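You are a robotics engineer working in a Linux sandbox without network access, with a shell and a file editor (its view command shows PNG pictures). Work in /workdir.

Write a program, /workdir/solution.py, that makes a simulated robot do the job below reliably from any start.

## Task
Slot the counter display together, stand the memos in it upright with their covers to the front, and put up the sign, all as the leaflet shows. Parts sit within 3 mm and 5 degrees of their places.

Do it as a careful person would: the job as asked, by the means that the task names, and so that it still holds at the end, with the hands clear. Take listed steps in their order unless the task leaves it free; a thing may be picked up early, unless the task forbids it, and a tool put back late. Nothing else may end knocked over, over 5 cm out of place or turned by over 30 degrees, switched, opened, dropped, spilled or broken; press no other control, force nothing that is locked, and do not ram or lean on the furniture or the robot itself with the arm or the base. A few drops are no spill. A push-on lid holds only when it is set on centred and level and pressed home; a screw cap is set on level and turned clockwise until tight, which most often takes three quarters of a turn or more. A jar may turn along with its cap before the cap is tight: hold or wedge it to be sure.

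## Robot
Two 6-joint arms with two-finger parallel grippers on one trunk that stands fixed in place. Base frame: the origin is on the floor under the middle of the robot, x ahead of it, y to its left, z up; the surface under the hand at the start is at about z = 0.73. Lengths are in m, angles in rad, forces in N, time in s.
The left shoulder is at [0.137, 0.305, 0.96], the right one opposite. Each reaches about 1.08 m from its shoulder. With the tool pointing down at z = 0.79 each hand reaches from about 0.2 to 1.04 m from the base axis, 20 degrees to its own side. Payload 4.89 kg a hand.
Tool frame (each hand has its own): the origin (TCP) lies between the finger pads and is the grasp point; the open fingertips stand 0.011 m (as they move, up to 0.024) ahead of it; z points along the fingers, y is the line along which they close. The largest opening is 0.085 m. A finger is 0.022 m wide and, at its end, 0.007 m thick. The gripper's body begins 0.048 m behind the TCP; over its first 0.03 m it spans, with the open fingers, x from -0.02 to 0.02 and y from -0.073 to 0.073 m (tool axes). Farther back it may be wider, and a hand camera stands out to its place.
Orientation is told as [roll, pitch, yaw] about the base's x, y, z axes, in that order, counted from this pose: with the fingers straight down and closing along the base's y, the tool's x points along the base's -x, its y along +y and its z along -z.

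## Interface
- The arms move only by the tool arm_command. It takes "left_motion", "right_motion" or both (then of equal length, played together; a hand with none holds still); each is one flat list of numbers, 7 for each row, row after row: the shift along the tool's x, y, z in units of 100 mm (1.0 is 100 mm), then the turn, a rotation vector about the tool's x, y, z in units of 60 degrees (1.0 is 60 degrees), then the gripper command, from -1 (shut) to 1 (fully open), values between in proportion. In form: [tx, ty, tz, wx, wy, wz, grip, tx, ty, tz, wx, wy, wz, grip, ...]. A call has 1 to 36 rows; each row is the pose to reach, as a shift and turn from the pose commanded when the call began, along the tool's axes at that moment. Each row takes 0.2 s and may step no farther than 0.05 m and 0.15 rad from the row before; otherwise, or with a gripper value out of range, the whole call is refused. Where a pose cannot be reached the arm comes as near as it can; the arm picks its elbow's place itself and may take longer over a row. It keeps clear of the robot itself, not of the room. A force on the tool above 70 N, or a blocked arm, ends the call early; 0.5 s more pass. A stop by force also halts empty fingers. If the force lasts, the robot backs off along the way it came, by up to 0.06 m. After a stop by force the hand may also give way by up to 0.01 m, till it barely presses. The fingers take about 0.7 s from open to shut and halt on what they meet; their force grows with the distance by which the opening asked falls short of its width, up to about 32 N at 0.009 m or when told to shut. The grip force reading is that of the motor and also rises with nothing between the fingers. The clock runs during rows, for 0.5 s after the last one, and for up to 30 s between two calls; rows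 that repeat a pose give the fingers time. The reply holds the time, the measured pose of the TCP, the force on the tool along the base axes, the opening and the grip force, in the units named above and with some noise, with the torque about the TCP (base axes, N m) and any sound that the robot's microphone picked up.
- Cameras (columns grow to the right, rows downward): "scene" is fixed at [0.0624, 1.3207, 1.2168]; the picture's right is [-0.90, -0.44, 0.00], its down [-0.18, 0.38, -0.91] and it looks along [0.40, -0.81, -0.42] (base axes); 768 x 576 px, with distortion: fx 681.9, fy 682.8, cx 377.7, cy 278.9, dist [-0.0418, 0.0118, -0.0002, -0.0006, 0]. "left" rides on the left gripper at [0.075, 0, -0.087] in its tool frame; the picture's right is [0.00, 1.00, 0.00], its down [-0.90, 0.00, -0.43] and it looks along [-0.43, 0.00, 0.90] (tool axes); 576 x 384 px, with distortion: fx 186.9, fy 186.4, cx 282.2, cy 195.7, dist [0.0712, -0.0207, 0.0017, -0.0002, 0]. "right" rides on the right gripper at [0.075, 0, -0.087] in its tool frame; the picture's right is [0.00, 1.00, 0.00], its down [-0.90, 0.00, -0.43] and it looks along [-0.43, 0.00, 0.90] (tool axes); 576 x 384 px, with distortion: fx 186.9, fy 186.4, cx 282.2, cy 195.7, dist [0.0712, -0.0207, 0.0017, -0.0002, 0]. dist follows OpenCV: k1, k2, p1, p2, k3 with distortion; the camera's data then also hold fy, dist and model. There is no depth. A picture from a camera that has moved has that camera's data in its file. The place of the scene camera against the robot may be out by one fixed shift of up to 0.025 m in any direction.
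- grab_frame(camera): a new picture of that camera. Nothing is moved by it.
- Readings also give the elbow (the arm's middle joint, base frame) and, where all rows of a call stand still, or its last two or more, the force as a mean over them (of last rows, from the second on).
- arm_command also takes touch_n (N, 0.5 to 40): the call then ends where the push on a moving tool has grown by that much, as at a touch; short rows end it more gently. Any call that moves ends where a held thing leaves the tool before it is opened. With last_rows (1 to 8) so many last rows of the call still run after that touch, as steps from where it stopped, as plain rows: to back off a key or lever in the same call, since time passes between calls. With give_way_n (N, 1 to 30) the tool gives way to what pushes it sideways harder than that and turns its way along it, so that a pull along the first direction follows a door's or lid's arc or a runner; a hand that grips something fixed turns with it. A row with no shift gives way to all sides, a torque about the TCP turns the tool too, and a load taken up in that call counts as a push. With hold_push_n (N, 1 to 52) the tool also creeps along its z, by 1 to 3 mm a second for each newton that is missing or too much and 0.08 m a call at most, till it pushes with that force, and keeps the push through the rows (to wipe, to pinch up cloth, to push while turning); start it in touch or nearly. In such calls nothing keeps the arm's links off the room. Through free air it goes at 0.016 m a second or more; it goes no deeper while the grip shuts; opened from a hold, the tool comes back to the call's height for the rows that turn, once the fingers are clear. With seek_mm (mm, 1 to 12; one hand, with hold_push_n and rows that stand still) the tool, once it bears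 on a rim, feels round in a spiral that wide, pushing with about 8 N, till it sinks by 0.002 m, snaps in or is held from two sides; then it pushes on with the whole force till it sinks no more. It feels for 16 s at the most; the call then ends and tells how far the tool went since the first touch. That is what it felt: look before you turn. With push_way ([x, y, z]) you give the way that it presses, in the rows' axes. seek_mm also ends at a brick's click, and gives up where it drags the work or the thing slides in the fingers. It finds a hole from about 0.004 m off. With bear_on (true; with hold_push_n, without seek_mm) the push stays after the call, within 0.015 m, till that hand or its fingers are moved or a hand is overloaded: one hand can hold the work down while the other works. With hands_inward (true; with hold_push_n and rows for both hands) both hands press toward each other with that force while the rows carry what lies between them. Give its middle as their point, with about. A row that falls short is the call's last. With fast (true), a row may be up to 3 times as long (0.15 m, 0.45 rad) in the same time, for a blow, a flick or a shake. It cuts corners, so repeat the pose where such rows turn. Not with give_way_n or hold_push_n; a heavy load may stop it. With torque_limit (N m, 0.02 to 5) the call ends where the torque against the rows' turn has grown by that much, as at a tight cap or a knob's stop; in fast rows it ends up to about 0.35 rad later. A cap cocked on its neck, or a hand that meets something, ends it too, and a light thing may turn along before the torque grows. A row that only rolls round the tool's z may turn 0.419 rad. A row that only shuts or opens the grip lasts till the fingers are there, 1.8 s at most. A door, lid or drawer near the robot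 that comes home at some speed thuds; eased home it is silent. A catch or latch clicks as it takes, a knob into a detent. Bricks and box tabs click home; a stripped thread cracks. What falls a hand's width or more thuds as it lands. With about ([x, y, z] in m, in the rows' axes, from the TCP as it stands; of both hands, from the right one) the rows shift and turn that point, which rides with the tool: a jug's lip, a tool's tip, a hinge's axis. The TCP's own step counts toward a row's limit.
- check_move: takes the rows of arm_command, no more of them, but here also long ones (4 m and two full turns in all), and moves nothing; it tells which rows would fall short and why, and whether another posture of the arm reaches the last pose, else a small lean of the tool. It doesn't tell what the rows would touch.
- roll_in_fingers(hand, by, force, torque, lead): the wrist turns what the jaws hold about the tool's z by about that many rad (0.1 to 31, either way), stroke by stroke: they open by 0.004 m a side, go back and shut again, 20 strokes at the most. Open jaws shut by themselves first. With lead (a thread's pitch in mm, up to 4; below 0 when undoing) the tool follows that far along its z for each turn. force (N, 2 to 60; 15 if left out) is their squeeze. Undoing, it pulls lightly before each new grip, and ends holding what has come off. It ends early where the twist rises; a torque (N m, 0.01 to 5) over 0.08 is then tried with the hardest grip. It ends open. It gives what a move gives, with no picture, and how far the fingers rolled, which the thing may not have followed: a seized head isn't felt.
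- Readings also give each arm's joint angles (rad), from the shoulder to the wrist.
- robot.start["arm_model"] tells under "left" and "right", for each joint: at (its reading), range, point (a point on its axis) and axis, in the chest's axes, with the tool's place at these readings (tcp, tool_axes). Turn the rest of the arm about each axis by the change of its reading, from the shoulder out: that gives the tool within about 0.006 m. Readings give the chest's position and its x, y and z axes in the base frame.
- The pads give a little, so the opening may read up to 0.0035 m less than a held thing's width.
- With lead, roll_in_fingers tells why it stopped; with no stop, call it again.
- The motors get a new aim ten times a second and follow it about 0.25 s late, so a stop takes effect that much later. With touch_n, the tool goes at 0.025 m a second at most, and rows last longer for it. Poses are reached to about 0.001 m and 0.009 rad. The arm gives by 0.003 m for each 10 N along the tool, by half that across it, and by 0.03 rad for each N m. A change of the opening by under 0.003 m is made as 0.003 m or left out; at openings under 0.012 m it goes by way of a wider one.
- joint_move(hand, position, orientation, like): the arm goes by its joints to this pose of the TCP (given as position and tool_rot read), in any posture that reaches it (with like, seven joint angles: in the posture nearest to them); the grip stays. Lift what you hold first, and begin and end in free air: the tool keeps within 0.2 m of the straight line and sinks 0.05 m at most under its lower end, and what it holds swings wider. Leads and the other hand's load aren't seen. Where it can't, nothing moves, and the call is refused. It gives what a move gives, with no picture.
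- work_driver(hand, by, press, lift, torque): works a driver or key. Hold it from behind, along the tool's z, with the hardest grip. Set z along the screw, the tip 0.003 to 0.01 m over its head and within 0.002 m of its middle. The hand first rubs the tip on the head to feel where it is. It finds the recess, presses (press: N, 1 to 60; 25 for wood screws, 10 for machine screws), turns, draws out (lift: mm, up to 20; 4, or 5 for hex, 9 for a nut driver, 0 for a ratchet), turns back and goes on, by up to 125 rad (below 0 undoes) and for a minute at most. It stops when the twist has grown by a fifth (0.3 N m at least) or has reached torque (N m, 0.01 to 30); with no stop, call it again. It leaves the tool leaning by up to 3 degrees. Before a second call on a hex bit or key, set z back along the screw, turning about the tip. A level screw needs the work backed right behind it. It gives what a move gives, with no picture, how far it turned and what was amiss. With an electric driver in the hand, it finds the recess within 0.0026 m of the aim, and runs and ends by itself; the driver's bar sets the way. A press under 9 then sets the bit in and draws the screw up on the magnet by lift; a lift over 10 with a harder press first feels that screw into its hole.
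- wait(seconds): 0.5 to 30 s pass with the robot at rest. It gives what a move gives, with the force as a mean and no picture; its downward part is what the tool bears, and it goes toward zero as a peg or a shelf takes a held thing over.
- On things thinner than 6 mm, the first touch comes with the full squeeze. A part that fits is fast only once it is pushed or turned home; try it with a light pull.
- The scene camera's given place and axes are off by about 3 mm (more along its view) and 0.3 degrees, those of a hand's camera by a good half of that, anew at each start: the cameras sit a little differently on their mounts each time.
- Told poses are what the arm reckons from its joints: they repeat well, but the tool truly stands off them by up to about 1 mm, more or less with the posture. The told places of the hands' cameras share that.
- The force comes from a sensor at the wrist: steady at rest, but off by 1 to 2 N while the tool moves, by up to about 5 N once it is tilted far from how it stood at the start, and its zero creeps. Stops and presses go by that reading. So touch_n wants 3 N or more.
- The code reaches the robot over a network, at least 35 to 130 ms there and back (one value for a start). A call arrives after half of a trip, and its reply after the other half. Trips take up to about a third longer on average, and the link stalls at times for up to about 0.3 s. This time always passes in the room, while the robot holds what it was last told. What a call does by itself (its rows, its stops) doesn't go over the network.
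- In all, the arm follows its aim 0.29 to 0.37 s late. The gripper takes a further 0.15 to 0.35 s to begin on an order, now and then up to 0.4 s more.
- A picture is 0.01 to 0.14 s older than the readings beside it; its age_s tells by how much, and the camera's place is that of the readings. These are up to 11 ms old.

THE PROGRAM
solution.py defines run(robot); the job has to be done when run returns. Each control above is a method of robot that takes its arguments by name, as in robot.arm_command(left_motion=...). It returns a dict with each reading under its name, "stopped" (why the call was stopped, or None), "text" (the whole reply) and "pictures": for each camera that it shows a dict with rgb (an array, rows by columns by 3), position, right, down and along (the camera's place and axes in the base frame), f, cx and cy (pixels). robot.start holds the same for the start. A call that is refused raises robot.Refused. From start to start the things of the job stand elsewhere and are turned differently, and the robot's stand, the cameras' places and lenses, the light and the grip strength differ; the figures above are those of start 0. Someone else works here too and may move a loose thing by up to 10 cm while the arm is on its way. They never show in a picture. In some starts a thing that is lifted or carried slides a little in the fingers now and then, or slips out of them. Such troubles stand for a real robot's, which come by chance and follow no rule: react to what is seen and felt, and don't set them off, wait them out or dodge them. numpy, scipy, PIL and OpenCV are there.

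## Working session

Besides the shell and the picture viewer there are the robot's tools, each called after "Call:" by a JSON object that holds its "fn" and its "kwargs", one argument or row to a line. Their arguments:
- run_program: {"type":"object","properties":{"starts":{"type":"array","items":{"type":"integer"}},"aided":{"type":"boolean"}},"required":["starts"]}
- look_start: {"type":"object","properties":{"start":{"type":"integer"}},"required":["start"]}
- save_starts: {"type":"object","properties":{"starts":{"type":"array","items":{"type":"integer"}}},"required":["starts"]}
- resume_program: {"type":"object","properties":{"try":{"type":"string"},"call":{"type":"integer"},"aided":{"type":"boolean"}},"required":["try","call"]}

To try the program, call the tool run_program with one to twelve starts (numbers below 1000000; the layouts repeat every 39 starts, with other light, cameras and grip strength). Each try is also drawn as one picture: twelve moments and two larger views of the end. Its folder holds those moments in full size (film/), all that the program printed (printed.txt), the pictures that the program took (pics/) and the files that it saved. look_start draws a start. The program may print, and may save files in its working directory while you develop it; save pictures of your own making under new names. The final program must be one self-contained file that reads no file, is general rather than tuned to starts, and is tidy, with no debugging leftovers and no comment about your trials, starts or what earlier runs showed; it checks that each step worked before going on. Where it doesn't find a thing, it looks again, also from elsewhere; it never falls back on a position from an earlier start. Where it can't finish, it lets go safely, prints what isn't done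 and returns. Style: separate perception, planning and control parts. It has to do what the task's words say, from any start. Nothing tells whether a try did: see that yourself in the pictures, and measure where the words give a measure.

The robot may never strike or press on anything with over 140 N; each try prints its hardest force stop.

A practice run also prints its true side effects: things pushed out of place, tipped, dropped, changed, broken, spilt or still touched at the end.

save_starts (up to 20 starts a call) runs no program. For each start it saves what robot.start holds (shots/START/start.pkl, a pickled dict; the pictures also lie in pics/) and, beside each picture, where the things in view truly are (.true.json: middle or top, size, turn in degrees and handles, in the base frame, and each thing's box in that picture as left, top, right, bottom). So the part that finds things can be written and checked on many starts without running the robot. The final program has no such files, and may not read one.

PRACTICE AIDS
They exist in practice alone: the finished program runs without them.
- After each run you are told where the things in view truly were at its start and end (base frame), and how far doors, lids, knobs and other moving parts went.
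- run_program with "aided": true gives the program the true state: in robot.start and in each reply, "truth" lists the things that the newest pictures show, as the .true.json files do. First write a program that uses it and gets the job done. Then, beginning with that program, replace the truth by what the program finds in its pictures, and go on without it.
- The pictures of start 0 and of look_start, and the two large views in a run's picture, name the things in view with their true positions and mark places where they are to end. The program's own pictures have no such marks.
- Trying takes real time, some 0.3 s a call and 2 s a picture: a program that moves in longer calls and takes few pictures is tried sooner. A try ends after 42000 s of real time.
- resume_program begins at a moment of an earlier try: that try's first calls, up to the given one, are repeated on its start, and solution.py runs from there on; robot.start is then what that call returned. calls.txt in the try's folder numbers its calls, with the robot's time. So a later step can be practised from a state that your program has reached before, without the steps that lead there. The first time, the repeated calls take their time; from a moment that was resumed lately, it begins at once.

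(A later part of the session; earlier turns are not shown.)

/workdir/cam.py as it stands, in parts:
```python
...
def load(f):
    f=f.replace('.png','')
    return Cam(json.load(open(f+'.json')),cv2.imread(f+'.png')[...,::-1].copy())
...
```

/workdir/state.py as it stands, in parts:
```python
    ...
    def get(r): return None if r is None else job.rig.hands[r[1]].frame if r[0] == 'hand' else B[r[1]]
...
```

```bash
cd /workdir && cat src/c_vision.py src/d_survey.py; cat harness.py state.py build.sh dv.py
```

```text
# ======================================================================================
# Perception
# ======================================================================================

class Mount:
    """The correction to a camera's told pose (local), which lies within its play round a first guess (seat).

    A firm one belongs to the hand that does the work: things are measured against it.
    """

    def __init__(self, play, seat=np.eye(4), firm=False):
        self.local = self.seat = seat
        self.play, self.firm = play, firm


class View:
    """One picture with its camera, and the robot's own parts as they stood when it was taken."""

    def __init__(self, picture, mount, robot_boxes):
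        axes = np.array([picture["right"], picture["down"], picture["along"]], float).T
        self.told = pose(picture["position"], Rotation.from_matrix(axes).as_matrix())
        self.focal = np.array([picture["f"], picture.get("fy", picture["f"])], float)
        self.centre = np.array([picture["cx"], picture["cy"]]) - 0.5
        self.dist = np.array(picture.get("dist", np.zeros(5)), float)
        self.mount, self.robot_boxes = mount, robot_boxes
        self.rgb = np.asarray(picture["rgb"], np.uint8)
        self.size = np.array(self.rgb.shape[1::-1])
        self.corner = 1.05 * norm(self.size / 2 / self.focal)
        mix = np.array([[0.3, 0.5, 0.2], [1.0, -1.0, 0.0], [0.4, 0.4, -0.8]], np.float32)
        self.tones = cv2.transform(np.log(self.rgb.astype(np.float32) + 25), mix)
        self.tones[..., 1:] = cv2.GaussianBlur(self.tones[..., 1:], (0, 0), 0.6)

    @property
    def pose(self):
        return self.told @ self.mount.local

    @cached_property
    def hues(self):
        """Lightness, red over green and yellow over blue, as logarithms, with the bright parts as white."""
        logs = np.log(self.rgb.astype(np.float32) + 8)
        light = logs.mean(2)
        white = (light >= np.percentile(light, 60)) & (self.rgb.max(2) < 250)
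        cast = np.median((logs - light[..., None])[white], 0) if white.any() else 0
        mix = np.array([[1 / 3, 1 / 3, 1 / 3], [1, -1, 0], [0.5, 0.5, -1]], np.float32)
        return cv2.transform(logs - np.float32(cast + np.percentile(light, 85)), mix)

    def project(self, points):
        """The pixels of points; far outside the picture for those that are out of view."""
        T = self.pose
        q = (points - T[:3, 3]) @ T[:3, :3]
        depth = np.maximum(q[..., 2], 1e-4)
        x, y = q[..., 0] / depth, q[..., 1] / depth
        r = x * x + y * y
        k1, k2, p1, p2, k3 = self.dist
        scale = 1 + r * (k1 + r * (k2 + r * k3))
        bent = np.stack([x * scale + 2 * p1 * x * y + p2 * (r + 2 * x * x),
                         y * scale + p1 * (r + 2 * y * y) + 2 * p2 * x * y], -1)
        return np.where(r[..., None] < self.corner ** 2, bent * self.focal + self.centre, -1000.0)

    def inside(self, pixels, margin=3):
        return ((pixels > margin) & (pixels < self.size - 1 - margin)).all(-1)

    def sees(self, points, boxes):
        """Which points are in the picture and hidden neither by the boxes nor by the robot."""
        seen = self.inside(self.project(points))
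        for hiding in (self.robot_boxes, boxes):
            seen[seen] = ~hiding.hide(self.pose[:3, 3], points[seen])
        return seen

    @staticmethod
    def sample(image, pixels):
        grid = pixels.astype(np.float32).reshape(len(pixels), -1, 2)
        values = cv2.remap(image, grid[..., 0], grid[..., 1], cv2.INTER_LINEAR, borderMode=cv2.BORDER_REPLICATE)
        return values.reshape(pixels.shape[:-1] + image.shape[2:])


class Trace:
    """The edge samples of one body that one view can see, and what the picture shows across them."""

    STEP = 0.5
    FAINT = 0.05

    def __init__(self, view, body, hiding):
        self.view, self.body = view, body
        T = body.pose
        edges = body.shape.edges
        points = carry(T, edges[:, 0])
        sight = unit(view.pose[:3, 3] - points)
        turned = edges[:, 1:] @ T[:3, :3].T
        facing = (turned[:, 1:] * sight[:, None]).sum(-1).max(1) > 0.03
        facing &= abs((turned[:, 0] * sight).sum(-1)) < 0.99
        facing[facing] = view.sees(points[facing] + 0.001 * sight[facing], hiding)
        self.edges = edges[facing]

    def look(self, reach):
        """Project the samples, and measure the contrast along each one's normal, so many pixels far."""
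        view, T = self.view, self.body.pose
        self.points = carry(T, self.edges[:, 0])
        self.pixels = view.project(self.points)
        slopes = (view.project(self.points[:, None] + 1e-4 * np.eye(3)) - self.pixels[:, None]) / 1e-4
        along = unit(np.einsum("ni,nij->nj", self.edges[:, 1] @ T[:3, :3].T, slopes))
        self.normal = along[:, ::-1] * (1, -1)
        self.gain = np.einsum("nij,nj->ni", slopes, self.normal)
        offsets = np.arange(-reach - 1.5, reach + 1.6, self.STEP)
        across = self.pixels[:, None] + offsets[:, None] * self.normal[:, None]
        tones = sum(view.sample(view.tones, across + side * along[:, None]) for side in (-0.8, 0, 0.8)) / 3
        tones = tones[:, 2:] + 2 * tones[:, 1:-1] + tones[:, :-2]
        self.contrast = norm(tones[:, 2:] - tones[:, :-2], axis=-1) / 4
        self.offsets = offsets[2:-2]

    def peaks(self):
        c = self.contrast
        top = (c[:, 1:-1] >= c[:, :-2]) & (c[:, 1:-1] > c[:, 2:])
        bend = np.maximum(2 * c[:, 1:-1] - c[:, :-2] - c[:, 2:], 1e-9)
        at = self.offsets[1:-1] + self.STEP * np.clip((c[:, 2:] - c[:, :-2]) / (2 * bend), -0.5, 0.5)
        strength = c[:, 1:-1] ** 2 / (c[:, 1:-1] ** 2 + self.FAINT ** 2)
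        return at, strength * top

    def nearest(self, width):
        """For each sample the offset of the likeliest edge in the picture, and the trust in it."""
        at, strength = self.peaks()
        trust = strength * np.exp(-0.5 * (at / width) ** 2)
        pick = np.arange(len(at)), trust.argmax(1)
        return at[pick], trust[pick]

    def rewards(self, width):
        """For each sample and each offset, how near a clear edge it lies."""
        strength = self.peaks()[1].astype(np.float32)
        table = strength.copy()
        for k in range(1, min(int(2.5 * width / self.STEP) + 1, strength.shape[1])):
            fade = np.float32(np.exp(-0.5 * (k * self.STEP / width) ** 2))
            table[:, k:] = np.maximum(table[:, k:], fade * strength[:, :-k])
            table[:, :-k] = np.maximum(table[:, :-k], fade * strength[:, k:])
        return table

    def leverage(self, frame):
        """Pixels along each normal for a shift along, and a turn about, the axes of a frame."""
        R = frame[:3, :3]
        return np.c_[self.gain @ R, np.cross(self.points - frame[:3, 3], self.gain) @ R]

    def swell(self):
        """Pixels along each normal by which a part may look thicker than it is. The fit allows for that."""
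        return 0.3 * MM * (self.gain @ self.body.pose[:3, 1]) * np.sign(self.edges[:, 0, 1])


Match = namedtuple("Match", "share count")


class Fitter:
    """Moves bodies, and corrects cameras, until the bodies' edges lie on those in the pictures."""

    def __init__(self, bodies):
        self.bodies = bodies

    def traces(self, views, bodies):
        shown = list(dict.fromkeys(list(self.bodies) + list(bodies)))
        boxes = {b: b.boxes for b in shown}
        traces = []
        for body in bodies:
            hiding = Boxes.join(boxes[b].grown(-0.0004 if b is body else 0.0002) for b in shown)
            traces += [Trace(view, body, hiding) for view in views]
        return [t for t in traces if len(t.edges)]

    def match(self, views, bodies):
        """The share of the bodies' visible edges that the pictures bear out, and their number."""
        trust = [np.zeros(0)]
        for trace in self.traces(views, bodies):
            trace.look(2)
            trust.append(trace.nearest(0.8)[1])
        trust = np.concatenate(trust)
        return Match(trust.sum() / max(len(trust), 1), len(trust))

    def search(self, views, bodies, mover, span, pivot=np.eye(4), tries=6000):
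        """Shift and turn the mover, within the span, to where the bodies' edges fit best."""
        traces = self.traces(views, bodies)
        if not traces:
            return
        free = np.nonzero(span)[0]
        levers = []
        for trace in traces:
            trace.look(1)
            frame = trace.view.pose if isinstance(mover, Mount) else mover.pose @ pivot
            levers.append(trace.leverage(frame)[:, free] * span[free] * (-1 if isinstance(mover, Mount) else 1))
        lever = np.concatenate(levers)
        pixels = np.maximum(np.percentile(abs(lever), 85, axis=0), 0.3)
        step = max(0.7, (np.prod(2 * pixels + 1) / tries) ** (1 / len(free)))
        reach = int(min(60, np.percentile(abs(lever).sum(1), 95) + 3))
        tables = []
        for trace in traces:
            trace.look(reach)
            tables.append(trace.rewards(0.75 * step))
        table = np.concatenate(tables)
        table = np.pad(table - table.mean(1, keepdims=True), ((0, 0), (1, 1)))
        grid = np.array(list(itertools.product(*(np.linspace(-1, 1, 2 * int(np.ceil(p / step)) + 1) for p in pixels))))
        rows = np.arange(0, len(table), max(1, len(table) // 1200))
        index = (grid @ lever[rows].T / Trace.STEP + table.shape[1] / 2).astype(np.int32)
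        score = table[rows, np.clip(index, 0, table.shape[1] - 1)].sum(1)
        move = np.zeros(6)
        move[free] = grid[np.argmax(score * (1 - 0.03 * (grid ** 2).sum(1)))] * span[free]
        mover.local = mover.local @ pivot @ untwist(move) @ inv(pivot)
        if step > 1.0:
            finer = np.zeros(6)
            finer[free] = span[free] * np.minimum(1, 1.6 * step / pixels)
            self.search(views, bodies, mover, finer, pivot, tries)

    def refine(self, views, bodies, movers, homes=None, widths=(1.5, 1.0, 0.7, 0.7)):
        """Least squares over the movers (bodies or mounts), each with a spread.

        The spread counts from a mover's entry in homes, or else from where it is now.
        Returns how far each mover may still be off.
        """
        homes = {m: (homes or {}).get(m, m.local) for m in movers}
        slots = {m: slice(6 * k, 6 * k + 6) for k, m in enumerate(movers)}
        prior = np.diag(1 / (np.concatenate(list(movers.values())) ** 2 + 1e-14))
        traces = self.traces(views, bodies)
        for width in widths:
            normal = prior.copy()
            pull = -prior @ np.concatenate([twist(inv(homes[m]) @ m.local) for m in movers])
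            for trace in traces:
                trace.look(3)
                offset, trust = trace.nearest(width)
                lever = np.zeros((len(offset), len(pull)))
                for mover in trace.body.lineage():
                    if mover in slots:
                        lever[:, slots[mover]] = trace.leverage(mover.pose)
                if trace.view.mount in slots:
                    lever[:, slots[trace.view.mount]] = -trace.leverage(trace.view.pose)
                weight, swell = trust / 0.6 ** 2, trace.swell()
                weighted = lever.T * weight
                weighted -= np.outer(weighted @ swell, weight * swell) / (weight @ swell ** 2 + 1)
                normal += weighted @ lever
                pull += weighted @ offset
            step = np.linalg.solve(normal, pull)
            for mover in movers:
                mover.local = mover.local @ untwist(step[slots[mover]])
        doubts = np.sqrt(np.diag(inv(normal)))
        return {m: doubts[slots[m]] for m in movers}


def ramp(value, low, high):
    return np.clip((value - low) / (high - low), 0, 1)


def colour_shares(hues):
    """How much each pixel looks like each of the kit's colours, from 0 to 1."""
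    light, red, yellow = np.moveaxis(hues, -1, 0)
    wood = ramp(yellow, 0.1, 0.2) * ramp(red, 0.02, 0.1) * ramp(red + yellow, 1.0, 0.8)
    teal, purple = ramp(red, -0.1, -0.3), ramp(yellow, -0.1, -0.22) * ramp(red, -0.1, 0.0)
    orange = ramp(red + yellow, 0.65, 0.85) * ramp(yellow, 0.2, 0.35) * ramp(red, 0.2, 0.3)
    return {"wood": wood, "walnut": wood * ramp(light, 0.15, -0.45), "birch": wood * ramp(light, -1.0, -0.6),
            "teal": teal, "purple": purple, "orange": orange, "cover": np.maximum.reduce([teal, purple, orange]),
            "crimson": ramp(red - yellow, 0.35, 0.6) * ramp(red, 0.4, 0.6), "yellow": ramp(yellow - red, 0.35, 0.6),
            "plain": ramp(np.hypot(red, yellow), 0.25, 0.12), "dark": ramp(light, -0.2, -0.6)}


class Survey:
    """What several views agree on at each spot of level planes over the table."""

    CELL = 0.004

    def __init__(self, views, low, high):
        self.views, self.layers = views, {}
        self.low = np.array(low[:2], float)
        self.size = 2 * np.ceil((np.array(high[:2]) - self.low) / self.CELL / 2).astype(int)

    def layer(self, height):
        level = round(height / self.CELL)
        if level not in self.layers:
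            spots = self.low + (2 * np.stack(np.indices(self.size // 2), -1) + 0.5) * self.CELL
            points = np.insert(spots, 2, TABLE_Z + level * self.CELL, axis=-1)
            sums, weights = {}, 0.1
            for view in self.views:
                looks, weight = self._looks(view, points)
                sums = {name: sums.get(name, 0) + weight * look for name, look in looks.items()}
                weights = weights + weight
            self.layers[level] = {name: (total / weights).astype(np.float32) for name, total in sums.items()}
        return self.layers[level]

    def _looks(self, view, points):
        def to_cells(image):
            return cv2.resize(image, tuple(self.size[::-1].tolist()), interpolation=cv2.INTER_AREA)

        sight = view.pose[:3, 3] - points
        seen = view.sees(points.reshape(-1, 3), Boxes()).reshape(points.shape[:2])
        sharp = np.minimum(1, view.focal[0] * 0.0025 * sight[..., 2] / (sight ** 2).sum(-1)).clip(0) ** 2
        weight = to_cells(cv2.erode(seen.astype(np.float32), np.ones((3, 3))) * sharp)
        fine = cv2.resize(view.project(points).astype(np.float32), None, fx=4, fy=4)
        hues = view.sample(view.hues, fine)
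        dx, dy = (cv2.Sobel(hues, cv2.CV_32F, *order, scale=1 / 8) for order in ((0, 1), (1, 0)))
        xx, yy, xy = (cv2.GaussianBlur((a * b).sum(-1), (0, 0), 1.0) for a, b in ((dx, dx), (dy, dy), (dx, dy)))
        energy = xx + yy + 0.04 ** 2
        looks = {"cos": to_cells((yy - xx) / energy), "sin": to_cells(-2 * xy / energy)}
        return {**colour_shares(to_cells(hues)), **looks}, weight

    def places(self, members, count, yaws):
        """The likeliest poses, each with its score, of a group of (shape, pose within the group)."""
        marks = [(look, carry(T, points), weight / len(points), heading(T))
                 for shape, T in members for look, points, weight in shape.marks]
        total = sum(max(weight, 0) * len(points) for _, points, weight, _ in marks)
        pad = int(max(norm(points[:, :2], axis=1).max() for _, points, _, _ in marks) / self.CELL) + 2
        found = []
        for yaw in yaws:
            score = np.zeros(self.size, np.float32)
            for look, points, weight, turn in marks:
                layer, twice = self.layer(points[0, 2]), 2 * (yaw + turn)
                image = layer[look] if look != "edge" else cv2.addWeighted(
                    layer["cos"], np.cos(twice), layer["sin"], np.sin(twice), 0)
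                image = cv2.copyMakeBorder(image * np.float32(weight / total), *[pad] * 4, cv2.BORDER_CONSTANT)
                for i, j in np.round(carry(standing(0, 0, 0, yaw), points)[:, :2] / self.CELL).astype(int) + pad:
                    score += image[i:i + self.size[0], j:j + self.size[1]]
            peaks = np.argwhere((score == cv2.dilate(score, np.ones((7, 7)))) & (score > 0.6 * score.max()))
            found += [(score[tuple(at)], *(self.low + at * self.CELL), yaw) for at in peaks]
        best = []
        for score, x, y, yaw in sorted(found, reverse=True):
            if all(np.hypot(x - b[1], y - b[2]) > 0.025 or abs(wrap(yaw - b[3])) > 15 * DEG for b in best):
                best.append((score, x, y, yaw))
            if len(best) == count:
                break
        return [(score, standing(x, y, TABLE_Z, yaw)) for score, x, y, yaw in best]




import pickle as _pickle, traceback as _tb, time as _time
_run = run
class _Logged:
    def __init__(s, robot):
        s._r = robot; s.log = []; s.Refused = robot.Refused; s.start = robot.start; s._add('start', {}, robot.start)
    def _add(s, name, kw, r):
        r = dict(r)
        if r.get('pictures'): r['pictures'] = {c: {k: v for k, v in p.items() if k != 'rgb'} for c, p in r['pictures'].items()}
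        s.log.append((name, kw, r))
    def __getattr__(s, name):
        def call(**kw):
            r = getattr(s._r, name)(**kw); s._add(name, kw, r); return r
        return call
_NOTES = []
def note(*a):
    _NOTES.append(f'[{len(_ROBOT.log)-1}] ' + ' '.join(np.array2string(x, precision=2, suppress_small=True, max_line_width=200) if isinstance(x, np.ndarray) else f'{x:.2f}' if isinstance(x, float) else str(x) for x in a))
def run(robot):
    global _ROBOT
    _ROBOT = _Logged(robot); t = _time.time()
    try: _run(_ROBOT)
    except Exception: print(_tb.format_exc()[-300:]); note(_tb.format_exc())
    finally:
        note('real', _time.time() - t, 'cpu', _time.process_time())
        _pickle.dump(_ROBOT.log, open('log.pkl', 'wb')); _pickle.dump(_STATES, open('states.pkl', 'wb')); open('notes.txt', 'w').write('\n'.join(_NOTES) + '\n')
def mm(T): t = twist(T); return np.r_[t[:3] * 1000, t[3:] / DEG]
def _snap(job):
    sc = job.scene; B = list(sc.bodies) + [b for b in job.fallen if b not in sc.bodies]
    frames = [h.frame for h in job.rig.hands]
    def ref(b): return None if b is None else ('hand', frames.index(b)) if b in frames else ('body', B.index(b))
    return dict(bodies=[(b.shape.name, b.local, b.seat, b.play, ref(b.parent), b.colour, b in sc.bodies) for b in B],
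                stands={s.name: B.index(b) for s, b in sc.stands.items()},
                hands=[(h.mount.local, ref(h.load), h.duty, h.aim, h.asked) for h in job.rig.hands],
                scene=job.rig.scene_mount.local, calibrated=job.rig.calibrated,
                fallen=[(B.index(b), T) for b, T in job.fallen.items()],
                steps=[(ref(s.part), s.origin and (ref(s.origin[0]),) + tuple(s.origin[1:]), s.done, getattr(s, 'home', s.seat), getattr(s, 'stuck', False)) for s in job.steps])
def _restore(job, d):
    S = {s.name: s for s in (BASE, UPRIGHT, MEMO, SIGN, LEAFLET, NAME_RAIL, RAIL, UPRIGHT_RACK, RAIL_RACK, LONG_RACK, SHORT_RACK)}
    B = [Body(S[r[0]], r[1]) for r in d['bodies']]
    def get(r): return None if r is None else job.rig.hands[r[1]].frame if r[0] == 'hand' else B[r[1]]
    for b, r in zip(B, d['bodies']): b.seat, b.play, b.parent, b.colour = r[2], r[3], get(r[4]), r[5]
    job.scene.bodies[:] = [b for b, r in zip(B, d['bodies']) if r[6]]
    job.scene.stands.update({S[n]: B[k] for n, k in d['stands'].items()})
    for h, r in zip(job.rig.hands, d['hands']): h.mount.local, h.load, h.duty, h.aim, h.asked = r[0], get(r[1]), {x: x for x in (RESTING, WORKING, WATCHING)}[r[2]], r[3], r[4]
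    job.rig.scene_mount.local, job.rig.calibrated = d['scene'], d['calibrated']
    job.fallen.update({B[k]: T for k, T in d['fallen']})
    for s, r in zip(job.steps, d['steps']): s.part, s.origin, s.done, s.home, s.stuck = get(r[0]), r[1] and (get(r[1][0]),) + tuple(r[1][1:]), r[2], *(r[3:] or (s.seat, False))
_STATES = {}
def _keep(job): _STATES[len(_ROBOT.log) - 1] = _snap(job); return ''
#!/bin/sh
# dev build (with notes and log); "final" strips the note lines and the harness
cd /workdir
if [ "$1" = final ]; then cat src/[a-z]_*.py | grep -v '^ *note(' > solution.py; else cat src/[a-z]_*.py state.py harness.py > solution.py; fi
python3 -m py_compile solution.py && wc -l solution.py
"""offline helpers"""
import glob,json,os,pickle,sys
import numpy as np,cv2
for f in sorted(glob.glob('/workdir/src/[a-z]_*.py')): exec(compile(open(f).read(),f,'exec'))
np.set_printoptions(precision=2,suppress=True,linewidth=170)
CAM_NOM=pose([0.075,0,-0.087],np.array([[0,1,0],[-0.9026,0,-0.4304],[-0.4304,0,0.9026]]).T)
def loadpic(f):
    f=f.replace('.png',''); d=json.load(open(f+'.json')); d['rgb']=cv2.imread(f+'.png')[...,::-1].copy(); return d
def mkview(f,mount,opening=0.085):
    v=View(loadpic(f),mount,Boxes())
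    if 'scene' not in f: v.robot_boxes=gripper_boxes(opening,False).at(v.told@inv(CAM_NOM)).grown(0.001)
    return v
def draw(view,fitter,bodies,scale=3,crop=True,gain=1.0,pad=15):
    im=cv2.resize(np.clip(view.rgb[...,::-1]*float(gain),0,255).astype(np.uint8),None,fx=scale,fy=scale,interpolation=cv2.INTER_CUBIC); px=[]
    for t in fitter.traces([view],bodies):
        t.look(2); o,w=t.nearest(0.8); px.append(t.pixels)
        for p,ww in zip(t.pixels,w):
            q=(p+0.5)*scale-0.5
            cv2.circle(im,(int(q[0]*16),int(q[1]*16)),14,(0,255,0) if ww>0.4 else (255,0,255),-1,cv2.LINE_AA,4)
    if crop and px:
        px=np.concatenate(px); a=np.maximum(px.min(0)-pad,0).astype(int)*scale; b=(px.max(0)+pad).astype(int)*scale
        im=im[int(a[1]):int(b[1]),int(a[0]):int(b[0])]
    return im
def tile(ims,out,W=1800):
    rows=[];cur=[];w=0
    for im in ims:
        if w+im.shape[1]>W and cur: rows.append(cur);cur=[];w=0
        cur.append(im[:,:W]);w+=im.shape[1]
    rows.append(cur); R=[]
    for r in rows:
        h=max(i.shape[0] for i in r); x=np.hstack([cv2.copyMakeBorder(i,0,h-i.shape[0],0,0,0) for i in r]); R.append(cv2.copyMakeBorder(x,0,0,0,W-x.shape[1],0))
    cv2.imwrite(out,np.vstack(R),[1,90])
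def mm(T): t=twist(T); return np.r_[t[:3]*1000,t[3:]/DEG]
def filled(rack):
    L=[]
    for sh,T in RACK_SEATS[rack.shape]:
        b=Body(sh,T,rack); b.seat=T; L.append(b)
    return L

class Replay:
    """a robot that plays back a logged try"""
    class Refused(Exception): pass
    def __init__(s,folder):
        s.folder=folder; s.log=pickle.load(open(folder+'/log.pkl','rb')); s.k=0
        s.files=[f for f in sorted(glob.glob(folder+'/pics/*.png'),key=lambda f:int(f.split('/')[-1].split('_')[0])) if '/000_' not in f]; s.index={}
        n=0
        for k,(name,kw,r) in enumerate(s.log):
            if name=='grab_frame': s.index[k]=s.files[n] if n<len(s.files) else None; n+=1
        s.start=s.fill(0)
    def fill(s,k):
        r=dict(s.log[k][2])
        if r.get('pictures'): r['pictures']={c:{**p,'rgb':cv2.imread(s.index[k] if k else f'{s.folder}/pics/000_{c}.png')[...,::-1].copy()} for c,p in r['pictures'].items()}
        return r
    def __getattr__(s,name):
        def call(**kw):
            s.k+=1
            if s.k>=len(s.log): raise EOFError
            assert s.log[s.k][0]==name,(s.k,name,s.log[s.k][0])
            return s.fill(s.k)
        return call

def logged_views(folder,first=0,last=10**9):
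    """all views of a logged try: list of (call, camera, View), and the rig"""
    rp=Replay(folder); rig=Rig(rp); out=[]; H={h.side:h for h in rig.hands}
    for k,(name,kw,r) in enumerate(rp.log):
        if k>last: break
        if 'left_position' in r:
            for h in rig.hands: h.read(r)
        if r.get('pictures') and k>=first:
            for c,p in rp.fill(k)['pictures'].items(): out.append((k,c,rig.view(H.get(c),p)))
    return out,rig
def onplane(v,px,z):
    K=np.array([[v.focal[0],0,v.centre[0]],[0,v.focal[1],v.centre[1]],[0,0,1]])
    d=v.pose[:3,:3]@np.r_[cv2.undistortPoints(np.array([[px]],float),K,v.dist)[0,0],1]; return v.pose[:3,3]+d*(z-v.pose[2,3])/d[2]
def truth_world(i):
    """approximate poses (x,y,yaw) of base and racks from the truth of shots/i (short rack: 3 of its memos only)"""
    from tr import things
    T=things(i%39); W={}
    def of(n): return [t for t in T if t['name']==n]
    def st(c,yaw): return standing(c[0],c[1],.73,yaw*DEG)
    b=of('display base')[0]; W[BASE]=st(b['centre'],b['yaw'])
    u=of('slotted upright'); W[UPRIGHT_RACK]=st(np.mean([t['centre'] for t in u],0),u[0]['yaw']+90)
    n=of('name rail')[0]; W[RAIL_RACK]=st(np.mean([t['centre'] for t in [n]+of('slotted rail')],0),n['yaw'])
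    m=of('pocket memo'); g=[[m[0]]]
    for it in range(3):
        for t in m:
            for o in g[0]:
                d=carry(inv(st(o['centre'],o['yaw'])),t['centre'])
                if t not in g[0] and abs(d[0])<.004 and abs(o['yaw']-t['yaw'])<2: g[0].append(t)
    g.append([t for t in m if t not in g[0]]); g.sort(key=len)
    for sh,L in zip((SHORT_RACK,LONG_RACK),g):
        F=st(L[0]['centre'],L[0]['yaw']); y=carry(inv(F),[t['centre'] for t in L])[:,1]
        W[sh]=F@pose((0,(y.min()+y.max())/2 if sh is LONG_RACK else y.min()+.063,0))
    return W

def note(*a): print(*a)

def restored(folder,call):
    """a Job in the state that a logged try had at a call (no robot behind it)"""
    exec(open('/workdir/state.py').read(),globals()); rp=Replay('runs/'+folder); job=Job(rp); rp.k=call
    st=pickle.load(open('runs/'+folder+'/states.pkl','rb'))
    if call not in st: sys.exit(str(sorted(st)))
    r=next(rp.log[k][2] for k in range(call,-1,-1) if 'left_position' in rp.log[k][2])
    for h in job.rig.hands: h.read(r)
    _restore(job,st[call]); return job

def view_at(job,k,firm=True,old=False):
    rig=job.rig; rp=rig.robot
    r=next(rp.log[j][2] for j in range(k,-1,-1) if 'left_position' in rp.log[j][2])
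    for h in rig.hands: h.read(r)
    (c,p),=rp.fill(k)['pictures'].items()
    if old: p['cx']+=.5; p['cy']+=.5
    return rig.view({h.side:h for h in rig.hands}.get(c),p,firm and c!='scene')
```

```bash
cd /workdir && cat nn.sh ev.sh ed.py mkres.py show.py crop.py; for n in 196 215; do echo == $n; tail -25 runs/016_start$n/notes.txt | cut -c1-220; done
```

```text
#!/bin/sh
# nn.sh folder from to : compact notes between two call numbers
awk -v a=$2 -v b=$3 '{n=substr($1,2)+0} n>=a && n<=b' runs/$1/notes.txt | grep -v -E "\] (${4:-track|settle|place|memo|stands|lean|held|stopped})" | sed 's/stopped in row.*tool/touch/; s/  */ /g; s/\[ /[/g' | cut -c1-${5:-150}
#!/bin/sh
# ev.sh folder start-regex count [keep-regex] : events after the first line that matches
awk -v p="$2" '$0~p{f=1} f' runs/$1/notes.txt | grep -E "${4:-slid|aimed|==|pressed|sits|TROUBLE|DROP|handover|lifted|lost}" | sed 's/  */ /g; s/\[ /[/g' | cut -c1-${W:-115} | head -$3
def sub(f,a,b,n=1):
    s=open('src/'+f.replace('.py','')+'.py').read(); assert s.count(a)>=1,(f,a); open('src/'+f.replace('.py','')+'.py','w').write(s.replace(a,b) if n==0 else s.replace(a,b,n))
def cut(f,a,b,new):
    s=open('src/'+f.replace('.py','')+'.py').read(); i=s.index(a); j=s.index(b,i) if b else len(s); open('src/'+f.replace('.py','')+'.py','w').write(s[:i]+new+s[j:])
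"""mkres.py folder call [script] : solution.py that restores the state at that call and runs script's go(job) (default: job.assemble())"""
import sys,pickle,glob,base64
folder='runs/'+sys.argv[1]; st=pickle.load(open(folder+'/states.pkl','rb')); k=int(sys.argv[2])
if k not in st: sys.exit('have '+str(sorted(st)))
start=pickle.load(open(folder+'/log.pkl','rb'))[0][2]
src=''.join(open(f).read() for f in sorted(glob.glob('src/[a-z]_*.py')))
src+=(open(sys.argv[3]).read() if len(sys.argv)>3 else 'def go(job): job.assemble()\n')
src+='''
def run(robot):
    import pickle, base64
    state, model = pickle.loads(base64.b64decode(%r))
    robot.start.update(model)
    job = Job(robot); _restore(job, state); go(job)
'''%base64.b64encode(pickle.dumps((st[k],{x:start[x] for x in ('arm_model','chest position')})))
open('solution.py','w').write(src+open('state.py').read()+open('harness.py').read())
"""show.py folder call... : tile the pictures taken at these calls (nearest at or after)"""
from dv import *
rp=Replay('runs/'+sys.argv[1]); ims=[]
for a in sys.argv[2:]:
    k=int(a.rstrip('sh')); k=next(i for i in sorted(rp.index) if i>=k and (a[-1]!='s' or 'scene' in rp.index[i]) and (a[-1]!='h' or 'scene' not in rp.index[i]))
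    im=cv2.imread(rp.index[k]); cv2.putText(im,str(k),(5,20),0,.7,(0,0,255),2); ims.append(im)
tile(ims,'v/a.jpg',W=1540 if len(ims)>1 else 768)
"""crop.py folder call x0 y0 x1 y1 scale ... : enlarged crops"""
from dv import *
rp=Replay('runs/'+sys.argv[1]); ims=[]
for a in sys.argv[2:]:
    k,x0,y0,x1,y1,s=map(int,a.split(','))
    im=cv2.imread(rp.index[k])[y0:y1,x0:x1]; im=cv2.resize(im,None,fx=s,fy=s,interpolation=cv2.INTER_CUBIC); cv2.putText(im,str(k),(5,20),0,.7,(0,0,255),2); ims.append(im)
tile(ims,'v/a.jpg',W=min(1540,sum(i.shape[1] for i in ims)))
== 196
    ~~~~~~~~~~^^^^^^^^^^^^
  File "solution.py", line 1842, in bring
    self.post_watcher(hand, part, poses, poses @ inv(part.local))
    ~~~~~~~~~~~~~~~~~^^^^^^^^^^^^^^^^^^^^^^^^^^^^^^^^^^^^^^^^^^^^
  File "solution.py", line 1614, in post_watcher
    self.take_route(helper, route, WATCHING)
    ~~~~~~~~~~~~~~~^^^^^^^^^^^^^^^^^^^^^^^^^
  File "solution.py", line 1584, in take_route
    if self.rig.swing(hand, route):
       ~~~~~~~~~~~~~~^^^^^^^^^^^^^
  File "solution.py", line 1544, in swing
    return self.follow(hand, poses, **options)
           ~~~~~~~~~~~^^^^^^^^^^^^^^^^^^^^^^^^
  File "solution.py", line 1518, in follow
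    reply = self.robot.arm_command(**{hand.side + "_motion": rows}, **options)
  File "solution.py", line 2120, in call
    r = getattr(s._r, name)(**kw); s._add(name, kw, r); return r
           ~~~~~~~~~~~~^^
Refused: row 1 steps farther than a row can; nothing moved

[373] real 1114.32 cpu 68.30
== 215
    ~~~~~~~~~~~^^^^^^^^
  File "solution.py", line 1604, in travel
    self.move(hand, goal)
    ~~~~~~~~~^^^^^^^^^^^^
  File "solution.py", line 1589, in move
    self.take_route(hand, self.planner.route(hand, goal), WORKING)
    ~~~~~~~~~~~~~~~^^^^^^^^^^^^^^^^^^^^^^^^^^^^^^^^^^^^^^^^^^^^^^^
  File "solution.py", line 1584, in take_route
    if self.rig.swing(hand, route):
       ~~~~~~~~~~~~~~^^^^^^^^^^^^^
  File "solution.py", line 1544, in swing
    return self.follow(hand, poses, **options)
           ~~~~~~~~~~~^^^^^^^^^^^^^^^^^^^^^^^^
  File "solution.py", line 1518, in follow
    reply = self.robot.arm_command(**{hand.side + "_motion": rows}, **options)
  File "solution.py", line 2120, in call
    r = getattr(s._r, name)(**kw); s._add(name, kw, r); return r
           ~~~~~~~~~~~~^^
Refused: row 1 steps farther than a row can; nothing moved

[132] real 485.62 cpu 36.23
```

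```bash
cd /workdir && cat > t20.py <<'E'
from dv import *
for n in sys.argv[1:]:
    log=pickle.load(open(f'runs/{n}/log.pkl','rb'))
    print('==',n)
    for k in range(len(log)-4,len(log)):
        name,kw,r=log[k]
        print(k,name,[(a,len(v)//7 if isinstance(v,list) else v) for a,v in kw.items()],r.get('stopped'))
        if 'left_position' in r: print('   ',r['text'][:600].replace('\n',' | '))
E
python3 t20.py 016_start196 016_start215; ./nn.sh 016_start196 355 400; ./nn.sh 016_start215 110 200 | head -20
```

```text
== 016_start196
370 grab_frame [('camera', 'left')] None
371 arm_command [('left_motion', 36)] None
    clock: 656.1 | left_position: [0.8637, 0.0461, 1.0032] | left_tool_rot: [0.159, -0.085, -0.662] | left_force: [0.2, 0.3, -0.7] | left_torque: [-0.03, 0.05, -0.03] | left_grip_width: 0.004 | left_finger_force: 38.1 | left_joint angles: [0.318, 1.005, 0.0, 0.463, 1.604, 1.693, -0.346] | left_elbow: [0.399, 0.3011, 1.1879] | right_position: [0.361, -0.5612, 1.1575] | right_tool_rot: [0.002, 0.002, 0.0] | right_force: [0.6, -0.4, -0.4] | right_torque: [0.05, 0.07, 0.01] | right_grip_width: 0.0848 | right_finger_force: 0.0 | right_joint angles: [-0.853, -0.445, 0.0, 1.873, 1.424, 1.571, -0.853] | right_elbow: [-0.055, -0.2779, 1.
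372 arm_command [('left_motion', 23)] None
    clock: 661.4 | left_position: [0.7804, -0.0464, 0.9145] | left_tool_rot: [-0.003, 0.353, -2.313] | left_force: [0.3, -0.2, -0.4] | left_torque: [0.04, 0.05, 0.02] | left_grip_width: 0.004 | left_finger_force: 38.2 | left_joint angles: [0.513, 0.976, 0.0, 0.759, 1.815, 1.915, -1.812] | left_elbow: [0.363, 0.241, 1.198] | right_position: [0.361, -0.5611, 1.1575] | right_tool_rot: [0.002, 0.002, 0.0] | right_force: [0.6, -0.2, -0.2] | right_torque: [0.04, 0.07, 0.0] | right_grip_width: 0.0848 | right_finger_force: 0.1 | right_joint angles: [-0.853, -0.445, 0.0, 1.873, 1.424, 1.571, -0.853] | right_elbow: [-0.055, -0.2779, 1.344
373 arm_command [('right_motion', 36)] None
    clock: 669.9 | left_position: [0.7802, -0.0464, 0.9148] | left_tool_rot: [-0.003, 0.353, -2.313] | left_force: [0.5, -0.2, -0.4] | left_torque: [0.02, 0.06, 0.02] | left_grip_width: 0.004 | left_finger_force: 37.6 | left_joint angles: [0.513, 0.976, 0.0, 0.759, 1.815, 1.915, -1.812] | left_elbow: [0.363, 0.241, 1.198] | right_position: [0.4774, -0.1029, 1.2042] | right_tool_rot: [-0.209, 1.173, 2.573] | right_force: [0.5, -0.5, -1.2] | right_torque: [0.03, -0.17, 0.02] | right_grip_width: 0.0848 | right_finger_force: 0.1 | right_joint angles: [0.778, -0.007, 0.0, 2.004, 2.812, 2.557, -2.389] | right_elbow: [0.0529, -0.4169, 
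== 016_start215
129 arm_command [('right_motion', 5)] None
    clock: 246.6 | left_position: [0.468, 0.4627, 0.9114] | left_tool_rot: [-0.004, 0.173, -3.063] | left_force: [-0.1, -0.6, 0.8] | left_torque: [0.11, -0.01, 0.01] | left_grip_width: 0.004 | left_finger_force: 28.7 | left_joint angles: [-0.476, -0.141, 0.0, 2.393, 2.414, 1.506, 2.747] | left_elbow: [0.01, 0.3861, 1.3809] | right_position: [0.3604, -0.5594, 1.1613] | right_tool_rot: [-0.005, 0.002, 0.0] | right_force: [0.3, 0.0, 0.5] | right_torque: [0.0, 0.05, -0.01] | right_grip_width: 0.0852 | right_finger_force: 0.1 | right_joint angles: [-0.848, -0.449, 0.0, 1.866, 1.419, 1.576, -0.846] | right_elbow: [-0.057, -0.277, 1.34
130 arm_command [('left_motion', 19)] None
    clock: 251.2 | left_position: [0.2139, 0.4989, 1.0756] | left_tool_rot: [0.225, -0.124, -2.108] | left_force: [0.4, 1.6, -0.3] | left_torque: [0.21, -0.06, 0.05] | left_grip_width: 0.004 | left_finger_force: 28.4 | left_joint angles: [-1.665, -0.96, 0.0, 2.196, 1.004, 1.461, 2.512] | left_elbow: [0.1001, 0.0739, 1.2041] | right_position: [0.3605, -0.5595, 1.1604] | right_tool_rot: [-0.005, 0.004, 0.0] | right_force: [0.1, 0.0, 0.2] | right_torque: [0.0, 0.03, -0.01] | right_grip_width: 0.0852 | right_finger_force: 0.0 | right_joint angles: [-0.846, -0.449, 0.0, 1.868, 1.421, 1.576, -0.846] | right_elbow: [-0.057, -0.277, 1.3
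131 grab_frame [('camera', 'left')] None
132 arm_command [('left_motion', 36)] None
    clock: 255.7 | left_position: [0.2079, 0.4644, 1.1542] | left_tool_rot: [0.019, -0.046, -2.934] | left_force: [-0.4, 0.6, 1.2] | left_torque: [-0.07, -0.06, 0.04] | left_grip_width: 0.004 | left_finger_force: 28.3 | left_joint angles: [-1.257, -0.946, 0.0, 2.007, 1.023, 1.6, 2.093] | left_elbow: [-0.0398, 0.09, 1.2089] | left hand out of reach, approached as far as the arm can: row 16 (row 16: the arm would meet the robot's body; short by 0.005 m and 0.157 rad) | right_position: [0.3606, -0.5595, 1.1603] | right_tool_rot: [-0.005, 0.004, 0.0] | right_force: [0.0, -0.1, 0.1] | right_torque: [0.01, 0.01, 0.01] | right_grip
[357] locate rail 0.72 0.68 0.60 [-0. 0.08 0.01 0.18 0. -0.01] 0.62/95 0.78/98 0.77/73
[357] sits rail 0.72 [-0.07 -0.41 0.28] 0.95 [-1.76 0.24 0.02]
[357] STATE 
[357] == rail 2 left [-2.68 0. 47.37 177.27 -0. 31.26]
[368] gripped 4.00 [-0.5 -0.1 0.5] [1.29 0.3 -0.94 0.38 -0.06 0.05]
[370] lifted [-0.1 0. -0.4] 0.65 249 0.64 261
[372] watcher [-150.35 288.03 157.29]
[373] Traceback (most recent call last):
[373] real 1114.32 cpu 68.30
[113] gripped 4.00 [-0.1 -1.2 1.7] [0.34 0.35 0.73 -0.11 -0.32 -0.01]
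[115] lifted [-0.9 -0.4 0.8] 0.71 624 0.68 669
[117] watcher [-44.07 243.07 198.95]
[122] locate upright 0.49 0.45 [-1.56 0.05 -2.65 -0.1 0.62 -0.11] 0.76/82 0.61/168 0.26/184
[132] Traceback (most recent call last):
[132] real 485.62 cpu 36.23
```

```bash
cd /workdir && python3 - <<'E'
import pickle,glob,re,collections
for n in ('196','215'):
    log=pickle.load(open(f'runs/016_start{n}/log.pkl','rb'))
    print(log[-1][2]['text'][550:]); print({k:v for k,v in log[-1][2].items() if k not in('text',)}.keys())
for f in sorted(glob.glob('runs/01[56]_*/log.pkl')):
    log=pickle.load(open(f,'rb'))
    for k,(name,kw,r) in enumerate(log):
        m=re.findall(r'(\w+ hand out of reach[^\n]*)',r.get('text',''))
        if m: print(f[5:17],k,[(a,len(v)//7) for a,v in kw.items() if isinstance(v,list)],m[0].replace('out of reach, approached as far as the arm can','')[:170])
E
./nn.sh 016_start215 115 132 xxx 200
```

```text
12, 2.557, -2.389]
right_elbow: [0.0529, -0.4169, 1.3851]
right hand out of reach, approached as far as the arm can: row 27 (row 27: the arm would meet the robot's body; short by 0.003 m and 0.017 rad)
right joints allow a turn about the tool's z of: [0.175, -0.524]
chest position: [-0.0, 0.0001, 0.9601]
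chest axes: [[1.0, 0.0, 0.0001], [0.0, 1.0, 0.0], [-0.0001, 0.0, 1.0]]
dict_keys(['stopped', 'clock', 'left_position', 'left_tool_rot', 'left_force', 'left_torque', 'left_grip_width', 'left_finger_force', 'left_joint angles', 'left_elbow', 'right_position', 'right_tool_rot', 'right_force', 'right_torque', 'right_grip_width', 'right_finger_force', 'right_joint angles', 'right_elbow', 'right hand out of reach, approached as far as the arm can', "right joints allow a turn about the tool's z of", 'chest position', 'chest axes', 'pictures'])
, 0.1]
right_torque: [0.01, 0.01, 0.01]
right_grip_width: 0.0852
right_finger_force: 0.1
right_joint angles: [-0.846, -0.449, 0.0, 1.868, 1.421, 1.576, -0.846]
right_elbow: [-0.057, -0.277, 1.3429]
left joints allow a turn about the tool's z of: [5.061, -0.873]
chest position: [0.0001, 0.0, 0.9599]
chest axes: [[1.0, 0.0, -0.0001], [0.0, 1.0, 0.0], [0.0001, 0.0, 1.0]]
dict_keys(['stopped', 'clock', 'left_position', 'left_tool_rot', 'left_force', 'left_torque', 'left_grip_width', 'left_finger_force', 'left_joint angles', 'left_elbow', 'left hand out of reach, approached as far as the arm can', 'right_position', 'right_tool_rot', 'right_force', 'right_torque', 'right_grip_width', 'right_finger_force', 'right_joint angles', 'right_elbow', "left joints allow a turn about the tool's z of", 'chest position', 'chest axes', 'pictures'])
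016_start196 373 [('right_motion', 36)] right hand : row 27 (row 27: the arm would meet the robot's body; short by 0.003 m and 0.017 rad)
016_start202 398 [('left_motion', 4)] left hand : row 3 (row 3: joint 3 at its end (1 is at the shoulder); short by 0.007 m and 0.017 rad)
016_start202 399 [('left_motion', 1)] left hand : row 1 (row 1: joint 3 at its end (1 is at the shoulder); short by 0.014 m and 0.035 rad)
016_start202 400 [('left_motion', 1)] left hand : row 1 (row 1: joint 3 at its end (1 is at the shoulder); short by 0.018 m and 0.052 rad)
016_start202 401 [('left_motion', 1)] left hand : row 1 (row 1: joint 3 at its end (1 is at the shoulder); short by 0.023 m and 0.052 rad)
016_start202 402 [('left_motion', 1)] left hand : row 1 (row 1: joint 3 at its end (1 is at the shoulder); short by 0.028 m and 0.07 rad)
016_start202 403 [('left_motion', 1)] left hand : row 1 (row 1: joint 3 at its end (1 is at the shoulder); short by 0.032 m and 0.087 rad)
016_start202 404 [('left_motion', 1)] left hand : row 1 (row 1: joint 3 at its end (1 is at the shoulder); short by 0.035 m and 0.105 rad)
016_start202 405 [('left_motion', 1)] left hand : row 1 (row 1: joint 3 at its end (1 is at the shoulder); short by 0.038 m and 0.105 rad)
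016_start202 406 [('left_motion', 2)] left hand : row 1 (row 1: joint 3 at its end (1 is at the shoulder); short by 0.02 m and 0.052 rad)
016_start202 407 [('left_motion', 2)] left hand : row 1 (row 1: joint 3 at its end (1 is at the shoulder); short by 0.021 m and 0.052 rad)
016_start202 411 [('left_motion', 8)] left hand : row 2 (row 2: joint 3 at its end (1 is at the shoulder); short by 0.006 m and 0.0 rad)
016_start212 58 [('left_motion', 17)] left hand : row 17 (row 17: the arm would meet the robot's body; short by 0.011 m and 0.0 rad)
016_start215 132 [('left_motion', 36)] left hand : row 16 (row 16: the arm would meet the robot's body; short by 0.005 m and 0.157 rad)
[115] lifted [-0.9 -0.4 0.8] 0.71 624 0.68 669
[117] watcher [-44.07 243.07 198.95]
[122] track base 0.60 1988 [-0.51 -0.09 0.03] | 0.72 808 [-0.3 -0. 0.1] | 0.63 835 [-0.6 -0. 0.2] | 0.24 345 [1.4 2.5 -0.8]
[122] stands 0.67/687 0.45/1316 0.33/425 0.32/409 0.60/1988 0.34/273
[122] locate upright 0.49 0.45 [-1.56 0.05 -2.65 -0.1 0.62 -0.11] 0.76/82 0.61/168 0.26/184
[122] held 3.42 [0.13 -0.01 -0.3 -0.03 -0.1 -0.05] [0.34 0.14 0.17 0.12 0.12 0.16]
[126] track base 0.60 1619 [-0.16 0.1 -0.01] | 0.71 797 [-0.3 -0.1 0.2] | 0.67 484 [-0.6 -0.2 -0.3] | 0.25 338 [0.3 3.1 -0.7]
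[126] stands 0.69/545 0.45/1185 0.22/365 0.29/409 0.60/1619 0.36/264
[132] Traceback (most recent call last):
[132] real 485.62 cpu 36.23
```

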